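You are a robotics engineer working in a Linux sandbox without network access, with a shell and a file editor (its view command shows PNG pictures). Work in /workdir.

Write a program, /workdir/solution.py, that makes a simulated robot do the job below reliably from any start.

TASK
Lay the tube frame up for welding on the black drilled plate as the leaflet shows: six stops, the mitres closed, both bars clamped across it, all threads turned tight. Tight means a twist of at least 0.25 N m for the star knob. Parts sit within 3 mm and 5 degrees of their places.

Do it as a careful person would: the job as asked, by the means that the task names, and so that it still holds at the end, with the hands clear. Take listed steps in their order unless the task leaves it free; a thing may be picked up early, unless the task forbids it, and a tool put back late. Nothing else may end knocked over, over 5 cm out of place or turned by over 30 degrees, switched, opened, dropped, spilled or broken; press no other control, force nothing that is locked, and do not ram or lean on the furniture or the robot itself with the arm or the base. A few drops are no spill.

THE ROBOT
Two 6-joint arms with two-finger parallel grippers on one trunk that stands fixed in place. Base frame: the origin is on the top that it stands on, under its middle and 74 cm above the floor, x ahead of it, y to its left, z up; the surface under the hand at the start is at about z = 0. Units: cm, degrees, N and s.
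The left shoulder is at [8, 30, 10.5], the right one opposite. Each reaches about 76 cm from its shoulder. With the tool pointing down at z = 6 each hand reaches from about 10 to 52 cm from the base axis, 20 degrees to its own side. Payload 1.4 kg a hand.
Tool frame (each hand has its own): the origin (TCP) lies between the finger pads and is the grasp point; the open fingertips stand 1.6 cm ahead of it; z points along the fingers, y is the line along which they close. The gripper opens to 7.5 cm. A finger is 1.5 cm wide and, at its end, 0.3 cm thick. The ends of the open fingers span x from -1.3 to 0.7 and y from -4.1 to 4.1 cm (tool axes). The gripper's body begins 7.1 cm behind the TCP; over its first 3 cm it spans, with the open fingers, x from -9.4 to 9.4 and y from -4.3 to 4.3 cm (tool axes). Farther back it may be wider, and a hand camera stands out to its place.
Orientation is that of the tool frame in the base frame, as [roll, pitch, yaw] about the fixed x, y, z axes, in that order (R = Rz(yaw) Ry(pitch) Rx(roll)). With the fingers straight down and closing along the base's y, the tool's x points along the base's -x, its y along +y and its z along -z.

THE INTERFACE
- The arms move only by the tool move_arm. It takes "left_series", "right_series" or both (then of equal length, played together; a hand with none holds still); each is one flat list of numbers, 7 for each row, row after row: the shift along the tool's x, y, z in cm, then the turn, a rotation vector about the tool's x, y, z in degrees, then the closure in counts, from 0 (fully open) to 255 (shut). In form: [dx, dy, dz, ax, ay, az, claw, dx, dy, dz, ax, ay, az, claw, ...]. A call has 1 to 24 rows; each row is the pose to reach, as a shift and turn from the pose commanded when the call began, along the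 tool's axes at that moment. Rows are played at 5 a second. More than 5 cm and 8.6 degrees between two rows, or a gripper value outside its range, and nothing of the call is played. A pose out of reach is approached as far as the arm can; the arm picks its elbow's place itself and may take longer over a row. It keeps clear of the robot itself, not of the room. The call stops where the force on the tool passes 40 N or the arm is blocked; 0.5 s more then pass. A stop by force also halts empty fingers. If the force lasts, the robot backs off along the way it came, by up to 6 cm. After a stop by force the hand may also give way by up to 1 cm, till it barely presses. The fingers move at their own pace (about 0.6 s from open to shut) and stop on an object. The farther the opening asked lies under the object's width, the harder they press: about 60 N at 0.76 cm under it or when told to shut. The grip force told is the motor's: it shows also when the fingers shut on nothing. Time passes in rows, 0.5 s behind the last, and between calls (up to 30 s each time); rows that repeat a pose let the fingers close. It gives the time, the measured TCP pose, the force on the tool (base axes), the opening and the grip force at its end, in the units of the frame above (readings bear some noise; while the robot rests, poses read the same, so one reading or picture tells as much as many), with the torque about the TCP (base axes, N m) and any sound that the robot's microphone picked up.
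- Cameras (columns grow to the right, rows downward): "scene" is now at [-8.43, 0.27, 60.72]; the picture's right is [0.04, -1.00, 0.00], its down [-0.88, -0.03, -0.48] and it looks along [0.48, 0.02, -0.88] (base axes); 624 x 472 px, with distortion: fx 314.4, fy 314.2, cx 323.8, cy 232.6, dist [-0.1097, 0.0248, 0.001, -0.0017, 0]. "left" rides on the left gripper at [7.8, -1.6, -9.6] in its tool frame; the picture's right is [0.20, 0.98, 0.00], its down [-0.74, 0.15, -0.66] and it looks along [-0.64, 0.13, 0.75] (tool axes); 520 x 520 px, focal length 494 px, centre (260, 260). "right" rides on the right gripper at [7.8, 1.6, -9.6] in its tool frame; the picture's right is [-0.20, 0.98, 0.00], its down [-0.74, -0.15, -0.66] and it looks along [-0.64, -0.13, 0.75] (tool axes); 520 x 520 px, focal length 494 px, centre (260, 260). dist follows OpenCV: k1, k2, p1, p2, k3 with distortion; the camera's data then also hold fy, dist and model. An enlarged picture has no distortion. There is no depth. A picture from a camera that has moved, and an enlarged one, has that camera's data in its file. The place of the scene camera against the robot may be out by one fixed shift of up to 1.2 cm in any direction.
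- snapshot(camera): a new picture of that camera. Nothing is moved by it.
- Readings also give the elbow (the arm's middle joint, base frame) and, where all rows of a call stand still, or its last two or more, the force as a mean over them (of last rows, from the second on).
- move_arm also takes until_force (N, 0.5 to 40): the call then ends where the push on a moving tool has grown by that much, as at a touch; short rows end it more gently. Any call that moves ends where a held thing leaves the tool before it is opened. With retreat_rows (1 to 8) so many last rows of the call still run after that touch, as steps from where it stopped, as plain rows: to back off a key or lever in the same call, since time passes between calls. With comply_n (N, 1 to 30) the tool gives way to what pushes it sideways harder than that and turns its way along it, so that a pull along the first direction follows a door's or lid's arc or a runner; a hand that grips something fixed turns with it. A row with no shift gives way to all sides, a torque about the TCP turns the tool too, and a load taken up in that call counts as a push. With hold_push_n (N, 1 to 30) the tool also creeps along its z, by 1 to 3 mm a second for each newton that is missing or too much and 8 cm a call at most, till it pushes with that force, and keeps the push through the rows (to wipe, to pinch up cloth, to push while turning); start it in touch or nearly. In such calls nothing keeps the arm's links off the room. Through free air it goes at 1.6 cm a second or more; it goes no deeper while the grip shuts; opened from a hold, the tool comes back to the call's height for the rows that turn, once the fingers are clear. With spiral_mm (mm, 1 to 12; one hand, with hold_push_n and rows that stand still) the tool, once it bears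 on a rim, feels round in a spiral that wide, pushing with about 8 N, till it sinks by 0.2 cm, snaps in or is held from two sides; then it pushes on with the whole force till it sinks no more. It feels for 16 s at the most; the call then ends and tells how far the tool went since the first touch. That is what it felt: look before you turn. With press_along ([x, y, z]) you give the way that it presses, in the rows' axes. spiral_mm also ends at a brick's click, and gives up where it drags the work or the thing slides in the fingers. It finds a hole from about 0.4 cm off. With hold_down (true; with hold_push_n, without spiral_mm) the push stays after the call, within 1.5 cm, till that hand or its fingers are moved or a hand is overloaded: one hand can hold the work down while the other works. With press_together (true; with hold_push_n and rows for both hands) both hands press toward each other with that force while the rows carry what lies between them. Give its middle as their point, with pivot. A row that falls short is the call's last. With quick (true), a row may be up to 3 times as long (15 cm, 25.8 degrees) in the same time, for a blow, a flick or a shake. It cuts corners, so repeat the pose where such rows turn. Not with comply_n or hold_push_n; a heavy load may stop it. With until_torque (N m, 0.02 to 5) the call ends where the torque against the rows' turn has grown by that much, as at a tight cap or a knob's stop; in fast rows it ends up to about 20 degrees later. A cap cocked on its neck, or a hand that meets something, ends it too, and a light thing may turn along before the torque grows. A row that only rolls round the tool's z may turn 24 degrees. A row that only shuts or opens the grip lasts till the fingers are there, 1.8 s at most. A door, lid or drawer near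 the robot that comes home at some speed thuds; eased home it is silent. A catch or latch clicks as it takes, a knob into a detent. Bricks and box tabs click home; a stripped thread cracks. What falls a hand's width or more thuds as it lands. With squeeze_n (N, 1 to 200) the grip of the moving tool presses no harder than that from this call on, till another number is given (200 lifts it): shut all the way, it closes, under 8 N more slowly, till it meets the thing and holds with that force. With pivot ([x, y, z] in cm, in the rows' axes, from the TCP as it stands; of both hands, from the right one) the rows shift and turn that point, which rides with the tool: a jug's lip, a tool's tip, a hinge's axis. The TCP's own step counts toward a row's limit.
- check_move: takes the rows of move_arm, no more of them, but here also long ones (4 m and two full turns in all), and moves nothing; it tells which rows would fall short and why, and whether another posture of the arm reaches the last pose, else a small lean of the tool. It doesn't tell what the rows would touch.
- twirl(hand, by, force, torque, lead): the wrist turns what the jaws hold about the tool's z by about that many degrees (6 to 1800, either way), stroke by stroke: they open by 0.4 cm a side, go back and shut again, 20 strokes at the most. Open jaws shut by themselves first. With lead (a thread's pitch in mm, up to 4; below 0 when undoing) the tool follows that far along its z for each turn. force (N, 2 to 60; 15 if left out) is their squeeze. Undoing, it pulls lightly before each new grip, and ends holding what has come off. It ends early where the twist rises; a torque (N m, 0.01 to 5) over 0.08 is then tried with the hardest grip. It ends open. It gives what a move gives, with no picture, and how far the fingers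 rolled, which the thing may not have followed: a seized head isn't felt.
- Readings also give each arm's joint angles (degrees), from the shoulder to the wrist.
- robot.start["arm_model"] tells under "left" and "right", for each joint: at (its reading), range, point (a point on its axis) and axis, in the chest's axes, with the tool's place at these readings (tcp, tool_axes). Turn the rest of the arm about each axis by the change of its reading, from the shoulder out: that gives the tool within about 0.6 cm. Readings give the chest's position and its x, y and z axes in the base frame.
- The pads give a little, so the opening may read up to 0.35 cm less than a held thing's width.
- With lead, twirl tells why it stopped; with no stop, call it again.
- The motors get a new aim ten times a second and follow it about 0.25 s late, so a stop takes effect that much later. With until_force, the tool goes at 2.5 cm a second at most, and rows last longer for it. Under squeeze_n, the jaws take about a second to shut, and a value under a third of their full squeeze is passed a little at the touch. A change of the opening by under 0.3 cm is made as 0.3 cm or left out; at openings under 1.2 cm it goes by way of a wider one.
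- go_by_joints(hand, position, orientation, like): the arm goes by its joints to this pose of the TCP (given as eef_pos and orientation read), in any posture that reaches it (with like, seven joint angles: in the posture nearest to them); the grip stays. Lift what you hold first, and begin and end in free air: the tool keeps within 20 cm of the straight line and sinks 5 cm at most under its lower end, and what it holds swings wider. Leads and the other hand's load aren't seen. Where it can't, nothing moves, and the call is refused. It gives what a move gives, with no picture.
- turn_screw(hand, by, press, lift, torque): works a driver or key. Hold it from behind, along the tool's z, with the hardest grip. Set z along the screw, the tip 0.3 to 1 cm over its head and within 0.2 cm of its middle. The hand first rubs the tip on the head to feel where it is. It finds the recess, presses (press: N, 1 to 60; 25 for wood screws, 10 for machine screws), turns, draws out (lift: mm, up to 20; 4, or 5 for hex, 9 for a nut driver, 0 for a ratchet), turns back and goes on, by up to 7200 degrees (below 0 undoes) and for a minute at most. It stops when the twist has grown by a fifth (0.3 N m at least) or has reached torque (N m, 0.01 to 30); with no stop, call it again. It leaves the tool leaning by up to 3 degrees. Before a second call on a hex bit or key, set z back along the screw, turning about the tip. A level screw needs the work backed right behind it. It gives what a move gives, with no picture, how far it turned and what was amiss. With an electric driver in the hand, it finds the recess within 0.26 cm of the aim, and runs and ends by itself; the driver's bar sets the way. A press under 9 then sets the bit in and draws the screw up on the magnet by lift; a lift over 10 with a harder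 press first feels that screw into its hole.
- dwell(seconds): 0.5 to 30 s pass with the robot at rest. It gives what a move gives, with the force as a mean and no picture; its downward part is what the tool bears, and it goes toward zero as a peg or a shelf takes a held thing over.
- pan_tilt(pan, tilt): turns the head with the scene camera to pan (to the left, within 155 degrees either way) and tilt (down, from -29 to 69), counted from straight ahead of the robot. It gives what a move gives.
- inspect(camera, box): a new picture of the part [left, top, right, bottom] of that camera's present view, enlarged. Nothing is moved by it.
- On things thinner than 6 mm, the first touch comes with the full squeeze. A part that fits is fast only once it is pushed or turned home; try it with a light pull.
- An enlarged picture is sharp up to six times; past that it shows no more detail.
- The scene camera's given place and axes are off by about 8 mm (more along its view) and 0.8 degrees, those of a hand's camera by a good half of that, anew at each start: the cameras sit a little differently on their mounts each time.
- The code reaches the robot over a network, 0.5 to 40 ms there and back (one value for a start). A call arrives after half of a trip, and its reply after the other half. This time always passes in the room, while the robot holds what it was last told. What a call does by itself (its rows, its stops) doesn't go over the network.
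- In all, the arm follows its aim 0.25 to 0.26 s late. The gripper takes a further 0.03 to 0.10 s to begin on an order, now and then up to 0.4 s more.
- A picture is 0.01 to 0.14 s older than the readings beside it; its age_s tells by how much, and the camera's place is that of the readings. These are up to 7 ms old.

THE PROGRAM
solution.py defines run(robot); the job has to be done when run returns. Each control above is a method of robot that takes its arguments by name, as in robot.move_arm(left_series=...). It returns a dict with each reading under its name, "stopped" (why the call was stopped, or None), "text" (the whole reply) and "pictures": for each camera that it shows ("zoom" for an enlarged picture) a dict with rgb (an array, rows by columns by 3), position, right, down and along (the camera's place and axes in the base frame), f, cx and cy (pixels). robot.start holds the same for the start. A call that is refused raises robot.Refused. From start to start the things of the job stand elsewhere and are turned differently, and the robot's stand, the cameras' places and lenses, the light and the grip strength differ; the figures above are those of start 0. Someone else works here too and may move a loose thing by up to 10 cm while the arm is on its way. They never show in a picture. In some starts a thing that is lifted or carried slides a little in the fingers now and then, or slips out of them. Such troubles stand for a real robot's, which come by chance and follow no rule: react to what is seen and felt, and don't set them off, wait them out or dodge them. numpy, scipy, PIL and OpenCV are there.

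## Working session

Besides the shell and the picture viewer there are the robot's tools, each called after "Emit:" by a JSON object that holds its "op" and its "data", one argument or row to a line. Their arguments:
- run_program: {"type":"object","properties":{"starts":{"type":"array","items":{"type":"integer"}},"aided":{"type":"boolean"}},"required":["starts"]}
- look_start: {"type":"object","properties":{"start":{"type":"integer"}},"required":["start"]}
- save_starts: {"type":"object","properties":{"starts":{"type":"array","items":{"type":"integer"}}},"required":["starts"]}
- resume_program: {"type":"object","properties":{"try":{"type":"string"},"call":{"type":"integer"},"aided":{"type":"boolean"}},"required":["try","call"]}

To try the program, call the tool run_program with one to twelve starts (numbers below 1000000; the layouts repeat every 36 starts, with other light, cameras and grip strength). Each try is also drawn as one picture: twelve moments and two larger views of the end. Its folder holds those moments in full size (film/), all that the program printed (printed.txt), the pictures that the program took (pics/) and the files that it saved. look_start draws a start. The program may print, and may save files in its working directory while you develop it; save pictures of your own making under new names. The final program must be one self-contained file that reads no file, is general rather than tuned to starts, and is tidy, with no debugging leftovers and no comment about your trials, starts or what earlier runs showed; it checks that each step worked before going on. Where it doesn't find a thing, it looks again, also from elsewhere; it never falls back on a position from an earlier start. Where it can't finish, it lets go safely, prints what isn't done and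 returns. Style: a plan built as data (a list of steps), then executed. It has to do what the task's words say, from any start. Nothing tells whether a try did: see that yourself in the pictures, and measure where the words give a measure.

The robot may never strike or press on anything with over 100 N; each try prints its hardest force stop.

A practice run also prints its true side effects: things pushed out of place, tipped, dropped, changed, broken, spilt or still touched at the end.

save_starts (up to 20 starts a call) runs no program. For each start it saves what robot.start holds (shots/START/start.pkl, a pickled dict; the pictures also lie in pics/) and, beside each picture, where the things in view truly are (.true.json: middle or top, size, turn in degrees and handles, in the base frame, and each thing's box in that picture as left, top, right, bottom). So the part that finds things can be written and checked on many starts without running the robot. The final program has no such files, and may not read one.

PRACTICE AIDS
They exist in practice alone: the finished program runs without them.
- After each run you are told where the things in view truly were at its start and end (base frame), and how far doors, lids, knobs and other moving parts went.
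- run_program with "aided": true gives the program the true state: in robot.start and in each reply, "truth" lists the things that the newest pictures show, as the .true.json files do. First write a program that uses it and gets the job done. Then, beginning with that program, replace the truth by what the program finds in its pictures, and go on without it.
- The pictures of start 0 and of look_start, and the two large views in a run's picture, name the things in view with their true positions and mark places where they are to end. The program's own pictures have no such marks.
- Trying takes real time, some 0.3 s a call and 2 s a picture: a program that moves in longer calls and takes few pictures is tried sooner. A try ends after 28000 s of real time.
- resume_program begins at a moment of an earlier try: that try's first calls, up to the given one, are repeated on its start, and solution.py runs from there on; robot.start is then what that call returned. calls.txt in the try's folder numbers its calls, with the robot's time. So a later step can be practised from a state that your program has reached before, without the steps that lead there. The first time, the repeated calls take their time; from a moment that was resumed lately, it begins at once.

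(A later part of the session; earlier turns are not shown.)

```bash
cd /workdir/runs; for s in 1 2 5 7; do echo == $s; grep -E "\] (stock|carry|SETBACK|measure|pano|truth|TEXT)" 028_start$s/trace.txt | awk '/SETBACK/{n++} n<3' | sed -E "s/\('(long t|short |clamp |blue b|long m|orange|star k)[^)]*\),? ?//g; s/'stop p', //g" | cut -c1-250; done
```

```text
== 1
[12] stock [(26.9, -24.6, 2.7, 0, 0.84), (52.4, -23.8, 2.7, 0, 0.81), (39.3, -30.6, 2.7, 0, 0.79), (61.8, -13.6, 2.7, 0, 0.78), (62.2, -25.9, 2.7, 0, 0.74), ] {'stop pin': 1, 'long tube': 1, 'short tube': 2, 'star knob': 1}
[12] pano 1
[12] truth [(37.6, -31.0, 2.7, 52.0, 0), (25.2, -24.8, 2.7, 71.0, 0), (60.4, -14.4, 2.7, -98.0, 0), (50.7, -24.4, 2.7, -55.0, 0), (60.5, -26.7, 2.7, 68.0, 0), ]
[31] stock [(26.9, -24.6, 2.7, 0, 0.83), (30.5, -43.9, 2.7, 0, 0.82), (62.2, -25.9, 2.7, 0, 0.8), (39.3, -30.6, 2.7, 0, 0.78), (61.8, -13.6, 2.7, 0, 0.78), (52.3, -23.8, 2.7, 0, 0.76)] {}
[31] pano 2
[31] truth [(37.6, -31.0, 2.7, 52.0, 0), (25.2, -24.8, 2.7, 71.0, 0), (60.4, -14.4, 2.7, -98.0, 0), (50.7, -24.4, 2.7, -55.0, 0), (60.5, -26.7, 2.7, 68.0, 0), ]
[82] carry stop pin right 0 8.27 [  3.06 -41.94   0.01] [-10.  -10.    2.3] [ -2.  13. 109.  49.   1.  -1.] [57. 19. 94. 56.  2.  0.] 4.40
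[101] measure stop p m0.87 s0.92 c1.00 v0.74 #7 [-0.05 -0.02  0.12  0.05 -0.18  0.  ]
[101] carry stop pin right 4 8.33 [ -5.95 -55.12   0.  ] [ -0.  -15.    2.3] [-31.   2. 121.  47.   0.  -1.] [42. 26. 85. 63. 10. 45.] 4.40
[120] measure stop p m0.88 s0.93 c1.00 v0.75 #12 [-0.03 -0.03  0.11  0.01 -0.17  0.  ]
[120] carry stop pin right 2 9.22 [ 16.24 -35.44   0.01] [ 10.  -10.    2.3] [ 7. 30. 86. 41. -2. -9.] [35. 43. 59. 60. 17. 34.] 4.40
[139] measure stop p m0.90 s0.96 c0.98 v0.71 #17 [-0.02 -0.02  0.09  0.11 -0.1   0.  ]
[139] carry stop pin right 1 10.06 [ 25.92 -25.34   0.  ] [-10.   10.    2.3] [16. 45. 68. 30.  0. -3.] [ 74.  42.  64.  44. -26. -40.] 4.40
[158] measure stop p m0.83 s0.95 c1.00 v0.52 #22 [-0.04  0.01  0.08  0.04 -0.35  0.  ]
[158] carry stop pin left 5 10.12 [ -9.25 -35.76   0.  ] [-0.  15.   2.3] [-71.  45.  65.  26.  -3.  -5.] [  5. -10. 130.  38. -35. -61.] 4.40
[185] measure stop p m0.89 s0.99 c1.00 v0.61 #28 [-0.01  0.02  0.04 -0.63 -0.41  0.  ]
[185] carry stop pin right 3 13.58 [ 26.01 -37.72   0.01] [10.  10.   2.3] [ 4. 33. 91.  8. -3. -5.] [50. 55. 47. 30.  8.  3.] 4.40
[231] measure stop p m0.06 s0.39 c0.00 v0.39 #38 [ 0.03 -0.04  0.34  0.12  0.44  0.  ]
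[231] SETBACK the stop pin does not lie where it was put
[254] stock [] {'stop pin': 1}
[254] pano 44
[254] truth [(24.5, 1.0, 5.0, 112.0, 0), (34.5, 26.0, 5.0, 86.0, 0), (24.5, 21.0, 5.0, -83.0, 0), (34.5, -4.0, 5.0, 118.0, 0), (44.5, 1.0, 5.0, 20.0, 0), (44.5, 21.0, 5.0, 128.0, 0), ]
[330] SETBACK no stop pin is found that can be gripped
[351] stock [] {'stop pin': 1}
[351] pano 50
[351] truth [(24.5, 1.0, 5.0, 112.0, 0), (34.5, 26.0, 5.0, 86.0, 0), (24.5, 21.0, 5.0, -83.0, 0), (34.5, -4.0, 5.0, 118.0, 0), (44.5, 1.0, 5.0, 20.0, 0), (44.5, 21.0, 5.0, 128.0, 0), ]
== 2
[12] stock [(20.6, -6.8, 2.7, 0, 0.86), (13.0, -19.5, 2.7, 0, 0.76), (48.6, -13.8, 2.7, 0, 0.72), ] {'stop pin': 3, 'short tube': 1, 'clamp bar': 1, 'star knob': 2}
[12] pano 1
[12] truth [(7.0, -7.5, 2.7, 80.0, 0), (48.6, -14.2, 2.7, 16.0, 0), (53.6, -35.8, 2.7, -2.0, 0), (13.0, -19.9, 2.7, -145.0, 0), (20.6, -7.2, 2.7, -43.0, 0), ]
[30] stock [(20.6, -6.8, 2.7, 0, 0.84), (29.2, -43.3, 2.7, 0, 0.81), (13.0, -19.5, 2.7, 0, 0.75), (53.5, -35.3, 2.7, 0, 0.72), (48.6, -13.8, 2.7, 0, 0.72), ] {'stop pin': 1}
[30] pano 2
[30] truth [(7.0, -7.5, 2.7, 80.0, 0), (48.6, -14.2, 2.7, 16.0, 0), (53.6, -35.8, 2.7, -2.0, 0), (13.0, -19.9, 2.7, -145.0, 0), (20.6, -7.2, 2.7, -43.0, 0), ]
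[193] carry stop pin right 0 8.07 [ -5.3  -44.67   0.01] [-10.  -10.    2.3] [-34.  -3. 124.  45.  -8. -39.] [ 52.  -1. 117.  47.   2.  10.] 4.40
[214] measure stop p m0.88 s0.94 c1.00 v0.72 #8 [-0.05 -0.02  0.12  0.04 -0.4   0.  ]
[279] carry stop pin right 4 8.28 [ 19.02 -36.75   0.01] [  0.  -15.    2.3] [-7. 43. 63. 58.  2.  9.] [ 33.   9. 106.  53.  11.  59.] 4.40
[302] measure stop p m0.87 s0.93 c1.00 v0.73 #14 [-0.02 -0.05  0.09  0.22 -0.22  0.  ]
[364] carry stop pin left 1 9.78 [-13.92  -8.2    0.02] [-10.   10.    2.3] [ -73.   27.   89.   64.   -2. -108.] [-42.  10. 107.  64.  -2.  11.] 4.40
[390] measure stop p m0.81 s0.86 c1.00 v0.76 #20 [-0.02  0.02  0.15 -0.43 -0.29  0.  ]
[454] carry stop pin right 2 9.90 [ 14.1  -15.19   0.01] [ 10.  -10.    2.3] [ 23.  25.  90.  36.  -9. -19.] [26. 27. 81. 55. 23. 63.] 4.40
[473] measure stop p m0.91 s0.98 c1.00 v0.72 #25 [ 0.01 -0.03  0.11  0.28 -0.07  0.  ]
[533] carry stop pin left 5 13.93 [-21.46 -20.88   0.01] [-0.  15.   2.3] [-72.  51.  51.  76. -14. 101.] [-39.   9. 110.  61.  10. -97.] 4.40
[559] measure stop p m0.87 s0.92 c1.00 v0.79 #31 [ 0.05  0.04  0.12 -0.27 -0.03  0.  ]
[625] SETBACK no stop pin is found that can be gripped
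[646] stock [] {'stop pin': 1}
[646] pano 37
[646] truth [(7.0, -7.5, 2.7, 80.0, 0), (44.5, -9.0, 5.0, 106.0, 0), (34.5, -14.0, 5.0, 88.0, 0), (34.5, 16.0, 5.0, 50.0, 0), (24.5, -9.0, 5.0, 15.0, 0), (24.5, 11.0, 5.0, 107.0, 0), ]
[711] SETBACK no stop pin is found that can be gripped
[733] stock [] {'stop pin': 1}
[733] pano 43
[733] truth [(7.0, -7.5, 2.7, 80.0, 0), (44.5, -9.0, 5.0, 106.0, 0), (34.5, -14.0, 5.0, 88.0, 0), (34.5, 16.0, 5.0, 50.0, 0), (24.5, 11.0, 5.0, 107.0, 0), ]
== 5
[12] stock [(37.4, -48.3, 2.7, 0, 0.88), (47.2, -37.5, 2.7, 0, 0.86), (28.0, -43.8, 2.7, 0, 0.85), (37.6, -28.1, 2.7, 0, 0.85), (47.7, -20.0, 2.7, 0, 0.83), (56.6, -34.7, 2.7, 0, 0.78)] {'short tube': 1, 'clamp bar': 2, 'star knob': 1}
[12] pano 1
[12] truth [(48.3, -20.2, 2.7, -86.0, 0), (47.8, -37.7, 2.7, 180.0, 0), (28.7, -44.1, 2.7, 88.0, 0), (57.2, -34.9, 2.7, -115.0, 0), (38.2, -28.4, 2.7, -77.0, 0), (38.1, -48.6, 2.7, 88.0, 0), ]
[30] stock [(28.1, -43.8, 2.7, 0, 0.9), (37.6, -28.1, 2.7, 0, 0.89), (37.4, -48.3, 2.7, 0, 0.85), (47.2, -37.5, 2.7, 0, 0.83), (47.7, -20.0, 2.7, 0, 0.8), (56.6, -34.7, 2.7, 0, 0.77)] {}
[30] pano 2
[30] truth [(48.3, -20.2, 2.7, -86.0, 0), (47.8, -37.7, 2.7, 180.0, 0), (28.7, -44.1, 2.7, 88.0, 0), (57.2, -34.9, 2.7, -115.0, 0), (38.2, -28.4, 2.7, -77.0, 0), (38.1, -48.6, 2.7, 88.0, 0), ]
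[78] carry stop pin right 1 8.29 [  3.65 -39.55  -0.  ] [-10.   10.    2.3] [-31.  20.  98.  48.  -4. -15.] [ 60.  18.  95.  56.  -9. -45.] 4.40
[97] measure stop p m0.89 s0.94 c1.00 v0.74 #7 [-0.06  0.04  0.13  0.03 -0.57  0.  ]
[97] carry stop pin right 2 8.70 [ 13.34 -28.72  -0.  ] [ 10.  -10.    2.3] [-11.  32.  80.  57. -10. -49.] [18. 27. 83. 67. 11. 87.] 4.40
[118] measure stop p m0.87 s0.92 c1.00 v0.74 #12 [ 0.02  0.    0.11  0.27 -0.02  0.  ]
[118] carry stop pin right 0 8.31 [ -5.76 -35.07  -0.01] [-10.  -10.    2.3] [-34.  -1. 123.  46.  -9. -41.] [ 34. -15. 129.  54.   7.  40.] 4.40
[138] measure stop p m0.87 s0.92 c1.00 v0.76 #17 [-0.03 -0.02  0.13  0.1  -0.17  0.  ]
[138] carry stop pin right 4 8.88 [  3.7  -19.39   0.01] [ -0.  -15.    2.3] [  2.  11. 109.  57. -13. -92.] [ 14.   3. 113.  58.  11.  75.] 4.40
[158] measure stop p m0.87 s0.92 c1.00 v0.74 #22 [ 0.02 -0.02  0.13  0.09 -0.22  0.  ]
[158] carry stop pin right 5 11.09 [ 13.79 -11.19   0.  ] [ 0.  15.   2.3] [ 15.  22.  95.  36.  -7. -14.] [ 56.  32.  72.  57. -21. -54.] 4.40
[179] measure stop p m0.82 s0.92 c1.00 v0.55 #28 [-0.06  0.    0.11 -0.   -0.58  0.  ]
[179] carry stop pin right 3 16.22 [ 22.73 -25.87  -0.01] [10.  10.   2.3] [ -18.   46.   64.   62.   23. -104.] [  27.   41.   68.   63.   24. -104.] 4.40
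[183] SETBACK a stop pin is not where it was
[205] stock [] {'stop pin': 1}
[205] pano 35
[205] truth [(34.5, 6.0, 5.0, -86.0, 0), (44.5, -19.0, 5.0, -16.0, 0), (24.5, -19.0, 5.0, -122.0, 0), (57.2, -34.9, 2.7, -115.0, 0), (34.5, -24.0, 5.0, 103.0, 0), (24.5, 1.0, 5.0, 148.0, 0), ]
[269] SETBACK no stop pin is found that can be gripped
[290] stock [] {'stop pin': 1}
[290] pano 41
[290] truth [(34.5, 6.0, 5.0, -86.0, 0), (44.5, -19.0, 5.0, -16.0, 0), (24.5, -19.0, 5.0, -122.0, 0), (57.2, -34.9, 2.7, -115.0, 0), (34.5, -24.0, 5.0, 103.0, 0), (24.5, 1.0, 5.0, 148.0, 0), ]
== 7
[12] stock [(61.3, -22.2, 2.7, 0, 0.83), (50.4, -19.4, 2.7, 0, 0.78), (48.9, 4.2, 2.7, 0, 0.76), (48.3, -6.0, 2.7, 0, 0.72), (40.5, -8.1, 2.7, 0, 0.72), (14.5, 0.6, 2.7, 0, 0.7), ] {'long tube': 1, 'short tube': 2}
[12] pano 1
[12] truth [(48.9, 4.3, 2.7, 129.0, 0), (40.4, -7.9, 2.7, -20.0, 0), (50.2, -19.3, 2.7, -60.0, 0), (48.2, -5.9, 2.7, 160.0, 0), (14.5, 0.9, 2.7, -153.0, 0), (61.1, -22.2, 2.7, -174.0, 0), ]
[30] stock [(50.4, -19.4, 2.7, 0, 0.8), (61.3, -22.2, 2.7, 0, 0.79), (48.9, 4.2, 2.7, 0, 0.78), (40.5, -8.1, 2.7, 0, 0.76), (14.5, 0.6, 2.7, 0, 0.72), (48.3, -6.0, 2.7, 0, 0.7)] {'star knob': 1}
[30] pano 2
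[30] truth [(48.9, 4.3, 2.7, 129.0, 0), (40.4, -7.9, 2.7, -20.0, 0), (50.2, -19.3, 2.7, -60.0, 0), (48.2, -5.9, 2.7, 160.0, 0), (14.5, 0.9, 2.7, -153.0, 0), (61.1, -22.2, 2.7, -174.0, 0), ]
[148] carry stop pin left 3 8.60 [-20.06 -10.08   0.01] [10.  10.   2.3] [-76.   6. 114.  44.  -3. -14.] [-15.  25.  85.  67. -11. -91.] 4.40
[168] measure stop p m0.84 s0.89 c1.00 v0.75 #7 [ 0.05  0.01  0.08 -0.48 -0.11  0.  ]
[168] carry stop pin right 4 8.71 [ 15.77 -30.27  -0.  ] [  0.  -15.    2.3] [ 13.  31.  84.  42.  -3. -11.] [38. 17. 99. 45. 17. 35.] 4.40
[191] measure stop p m0.91 s0.98 c1.00 v0.71 #12 [-0.03 -0.01  0.09  0.15 -0.29  0.  ]
[191] carry stop pin left 1 9.16 [14.42 -6.68  0.  ] [-10.   10.    2.3] [-31.  54.  42.  70.   7.  30.] [-29. -17. 131.  55.  -8. -46.] 4.40
[202] SETBACK a stop pin is not where it was
[223] stock [(40.5, -8.1, 2.7, 0, 0.78), (61.3, -22.2, 2.7, 0, 0.76), (48.3, -6.0, 2.7, 0, 0.7), ] {'stop pin': 1}
[223] pano 17
[223] truth [(48.9, 4.3, 2.7, 129.0, 0), (40.4, -7.9, 2.7, -20.0, 0), (34.5, -4.0, 5.0, 15.0, 0), (48.2, -5.9, 2.7, 160.0, 0), (44.5, 21.0, 5.0, -168.0, 0), (61.1, -22.2, 2.7, -174.0, 0), ]
[287] carry stop pin left 5 9.79 [ 13.72 -16.89   0.01] [ 0.  15.   2.3] [-42.  54.  44.  54.   5.  11.] [ -3.  -5. 122.  46. -20. -55.] 4.40
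[312] measure stop p m0.88 s0.94 c1.00 v0.71 #23 [ 0.03  0.01  0.1  -0.77 -0.53  0.  ]
[390] carry stop pin left 1 10.15 [  5.93 -18.88  -0.  ] [-10.   10.    2.3] [-47.  44.  58.  55. -17. -41.] [-20. -25. 135.  53. -20. -53.] 4.40
[408] measure stop p m0.89 s0.95 c1.00 v0.71 #28 [-0.04 -0.02  0.1  -0.95  0.03  0.  ]
[483] carry stop pin right 0 14.18 [ 26.57 -33.14   0.01] [-10.  -10.    2.3] [  -7.   68.   32.   75.   42. -100.] [ 80.  23. 104.  59. -37.  85.] 4.40
[491] SETBACK a stop pin is not where it was
[513] stock [] {'stop pin': 2, 'star knob': 1}
[513] pano 34
[513] truth [(48.9, 4.3, 2.7, 129.0, 0), (24.5, 21.0, 5.0, -4.0, 0), (34.5, -4.0, 5.0, 15.0, 0), (34.5, 26.0, 5.0, 130.0, 0), (44.5, 21.0, 5.0, -168.0, 0), (61.1, -22.2, 2.7, -174.0, 0), ]
```

```bash
cd /workdir/dev; ls -la; wc -l parts/* 2>/dev/null; cat build.sh; cat harness.py; cat expA.py; cat expB.py; free -m; nproc
```

```text
total 160
drwxr-xr-x 4 agent agent 4096 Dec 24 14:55 .
drwxr-xr-x 7 agent agent 4096 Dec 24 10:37 ..
-rw-r--r-- 1 agent agent  425 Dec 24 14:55 body.py
-rwxr-xr-x 1 agent agent  194 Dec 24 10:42 build.sh
-rw-r--r-- 1 agent agent  981 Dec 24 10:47 cal1.py
-rw-r--r-- 1 agent agent 2045 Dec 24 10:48 cal2.py
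-rw-r--r-- 1 agent agent 2045 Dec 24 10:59 cal3.py
-rw-r--r-- 1 agent agent 1914 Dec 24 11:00 cal4.py
-rw-r--r-- 1 agent agent 1765 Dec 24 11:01 cal5.py
-rw-r--r-- 1 agent agent  877 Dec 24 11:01 cal6.py
-rw-r--r-- 1 agent agent  360 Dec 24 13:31 ed.py
-rw-r--r-- 1 agent agent 2416 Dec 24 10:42 exp1.py
-rw-r--r-- 1 agent agent  742 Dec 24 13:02 exp10.py
-rw-r--r-- 1 agent agent 1672 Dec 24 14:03 exp11.py
-rw-r--r-- 1 agent agent 1451 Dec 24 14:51 exp12.py
-rw-r--r-- 1 agent agent 3665 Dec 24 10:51 exp2.py
-rw-r--r-- 1 agent agent 1490 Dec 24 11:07 exp3.py
-rw-r--r-- 1 agent agent  994 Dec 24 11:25 exp4.py
-rw-r--r-- 1 agent agent 1433 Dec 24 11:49 exp5.py
-rw-r--r-- 1 agent agent 1056 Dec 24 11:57 exp6.py
-rw-r--r-- 1 agent agent 1165 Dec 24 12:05 exp7.py
-rw-r--r-- 1 agent agent 1195 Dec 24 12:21 exp8.py
-rw-r--r-- 1 agent agent  450 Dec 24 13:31 exp9.py
-rw-r--r-- 1 agent agent  203 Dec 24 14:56 expA.py
-rw-r--r-- 1 agent agent  290 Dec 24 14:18 expB.py
-rw-r--r-- 1 agent agent  822 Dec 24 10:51 exph.py
-rw-r--r-- 1 agent agent 4373 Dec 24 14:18 harness.py
-rw-r--r-- 1 agent agent  899 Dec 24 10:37 kin0.py
-rw-r--r-- 1 agent agent  132 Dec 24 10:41 lib.py
-rw-r--r-- 1 agent agent 1205 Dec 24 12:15 mock.py
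-rw-r--r-- 1 agent agent  564 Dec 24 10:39 mont.py
-rw-r--r-- 1 agent agent  553 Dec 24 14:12 pano.py
drwxr-xr-x 2 agent agent 4096 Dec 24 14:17 parts
drwxr-xr-x 2 agent agent 4096 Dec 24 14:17 parts_bak1
-rw-r--r-- 1 agent agent  632 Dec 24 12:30 plan2.py
-rw-r--r-- 1 agent agent 2578 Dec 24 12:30 plantest.py
-rw-r--r-- 1 agent agent  403 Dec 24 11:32 survlib.py
-rw-r--r-- 1 agent agent  385 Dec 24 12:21 tr.py
-rw-r--r-- 1 agent agent 2789 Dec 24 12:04 util.py
   276 parts/a_geom.py
   129 parts/b_view.py
   131 parts/c_plate.py
   212 parts/d_shapes.py
   141 parts/e_find.py
   313 parts/f_arm.py
   181 parts/g_room.py
   234 parts/h_grips.py
   467 parts/i_skills.py
   199 parts/j_plan.py
  2283 total
#!/bin/bash
# usage: build.sh [experiment file]
cd /workdir/dev; cat parts/*.py $@ > ../solution.py; python3 -c "import ast;ast.parse(open('/workdir/solution.py').read())"; wc -l ../solution.py

import pickle,time,os,io,sys
np.set_printoptions(precision=2,suppress=True,linewidth=170)
CALLS=[0]; T0=time.time(); TIMES={}; LAGS=[]
class Proxy:
    def __init__(s,robot,n=0): s.robot=robot; s.n=n; s.start=robot.start; s.Refused=robot.Refused; s.truth=None
    def __getattr__(s,name):
        f=getattr(s.robot,name)
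        def call(**kw):
            t=time.time(); r=f(**kw); s.n+=1; CALLS[0]=s.n; e=TIMES.setdefault(name,[0,0.,0]); e[0]+=1; e[1]+=time.time()-t; e[2]+=len(kw.get('left_series') or kw.get('right_series') or [])//7
            if name not in ('snapshot','inspect'):
                odd=[l for l in r.get('text','').split('\n') if not l.startswith(('t:','left_','right_','chest','head','left joints','right joints','truth'))]
                if odd: trace('TEXT',name,str(odd)[:400])
            if r.get('truth'): s.truth=r['truth']
            return r
        return call
def _objs(robot):
    d={k:v for k,v in globals().items() if isinstance(v,(Kind,type)) and getattr(v,'__module__',None) in (Kind.__module__,)}; d['robot']=robot; return d
def checkpoint(b,name=''):
    objs={id(v):k for k,v in _objs(b.robot).items()}
    class P(pickle.Pickler):
        def persistent_id(s,o): return objs.get(id(o))
    keep=b.overview; b.overview=None
    P(open(f'ck_{b.robot.n}.pkl','wb')).dump(b); b.overview=keep
    with open('cks.txt','a') as f: f.write(f'{b.robot.n} {name} {time.time()-T0:.0f}s cpu {time.process_time():.0f} {[(k[:4],v[0],round(v[1]),v[2]) for k,v in TIMES.items()]}\n')
    pickle.dump(LAGS,open('lags.pkl','wb'))
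def restore(robot,path):
    CALLS[0]=int(path.split('_')[-1][:-4])
    robot=Proxy(robot,int(path.split('_')[-1][:-4])); objs=_objs(robot)
    class U(pickle.Unpickler):
        def persistent_load(s,k): return objs[k]
    b=U(open(path,'rb')).load(); v=b.head.wide; v.frame=b.head.fix@v.told; v.screens=b.fixtures+b.arm_solids(); b.overview=v
    return b
def _overlay(part,v,size=300):
    s=v.scale_at(part.middle); h=min(max(part.kind.size)*0.62+0.8,v.width/2/s); z=size/(2*h*s); c=v.project(part.middle)
    if 2*h*s>=v.width-1: c=np.array([v.width,v.height])/2
    M=np.array([[z,0,size/2-z*c[0]],[0,z,size/2-z*c[1]]]); im=cv2.warpAffine(v.rgb,M,(size,size),flags=cv2.INTER_CUBIC); im=(255*(im/255)**0.8).astype(np.uint8)
    for p in visible_edges(part,v)[1]*z+M[:,2]: cv2.circle(im,(int(p[0]*16),int(p[1]*16)),10,(0,255,0),-1,cv2.LINE_AA,4)
    return im
_N=[0]
def trace(tag,*a):
    out=[];part=None
    for x in a:
        if isinstance(x,Part): part=x; out.append(f'{x.kind.name[:6]} m{x.merit:.2f} s{x.support:.2f} c{x.colour:.2f} v{x.seen:.2f}')
        elif isinstance(x,View):
            _N[0]+=1; os.makedirs('tr',exist_ok=True); im=_overlay(part,x); cv2.putText(im,f'{_N[0]} {tag}',(3,14),0,0.5,(255,255,0),1); cv2.imwrite(f'tr/{_N[0]:03d}.jpg',im[...,::-1]); out.append(f'#{_N[0]}')
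        elif isinstance(x,(float,np.floating)): out.append(f'{x:.2f}')
        else: out.append(str(x))
    with open('trace.txt','a') as f: f.write(' '.join([f'[{CALLS[0]}]',tag]+out)+'\n')

_play=Arm.play
def _logged(s,orders,**k):
    q0=s.q; r=_play(s,orders,**k); LAGS.append(dict(side=s.side,orders=np.array(orders),q0=q0,q=s.q,way=s.way.copy(),load=s.load,trim=s.trim.copy(),by=[sys._getframe(k).f_code.co_name for k in (2,3)])); return r
Arm.play=_logged

def guarded(f,*a):
    try: return f(*a)
    finally: pickle.dump(LAGS,open('lags.pkl','wb')); print(f'{time.time()-T0:.0f}s cpu {time.process_time():.0f}',[(k[:4],v[0],round(v[1]),v[2]) for k,v in TIMES.items()])
def _vget(s): return {k:v for k,v in s.__dict__.items() if k not in ('colour','grey','shade')}
def _vset(s,d):
    s.__dict__.update(d); s.colour=cv2.GaussianBlur(s.rgb.astype(np.float32),(0,0),0.8); s.grey=s.colour.mean(2); s.shade=np.log(s.colour+25)
View.__getstate__=_vget; View.__setstate__=_vset
_stock=Bench.take_stock
def _stock2(s,view):
    _stock(s,view); t=getattr(s.robot,'truth',None); _N[0]+=1; os.makedirs('tr',exist_ok=True); im=view.rgb.copy()
    for p in s.parts():
        for x in visible_edges(p,view)[1]: cv2.circle(im,(int(x[0]),int(x[1])),1,(0,255,0) if p in s.loose else (0,255,255),-1)
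    cv2.imwrite(f'tr/pano{_N[0]:03d}.jpg',im[...,::-1]); trace('pano',_N[0])
    if t: trace('truth',[(x['name'][:6],*x['centre'],x['yaw'],x.get('tilt')) for x in t if 'leaf' not in x['name']])
Bench.take_stock=_stock2

MOST_SETBACKS=10
def _lens(b):
    trace('winding',[[len(winding_tools(b,a,s)) for a in b.arms.values()] for s in STUDS])
PLAN[12]=Step('skip',_lens)
_run=run
def run(robot): guarded(_run,Proxy(robot))
MOST_SETBACKS=4
def main(robot):
    b=restore(robot,'/workdir/runs/021_start0/ck_451.pkl')
    b.tight=set(); b.phantoms=[]; b.carry=None
    for a in b.arms.values(): a.adrift=False
    survey(b)
    print([s.aim for s in execute(b,8)]); stand_down(b)
def run(robot): guarded(main,robot)
               total        used        free      shared  buff/cache   available
Mem:            3984         354        3461          13         398        3630
Swap:              0           0           0
2
```

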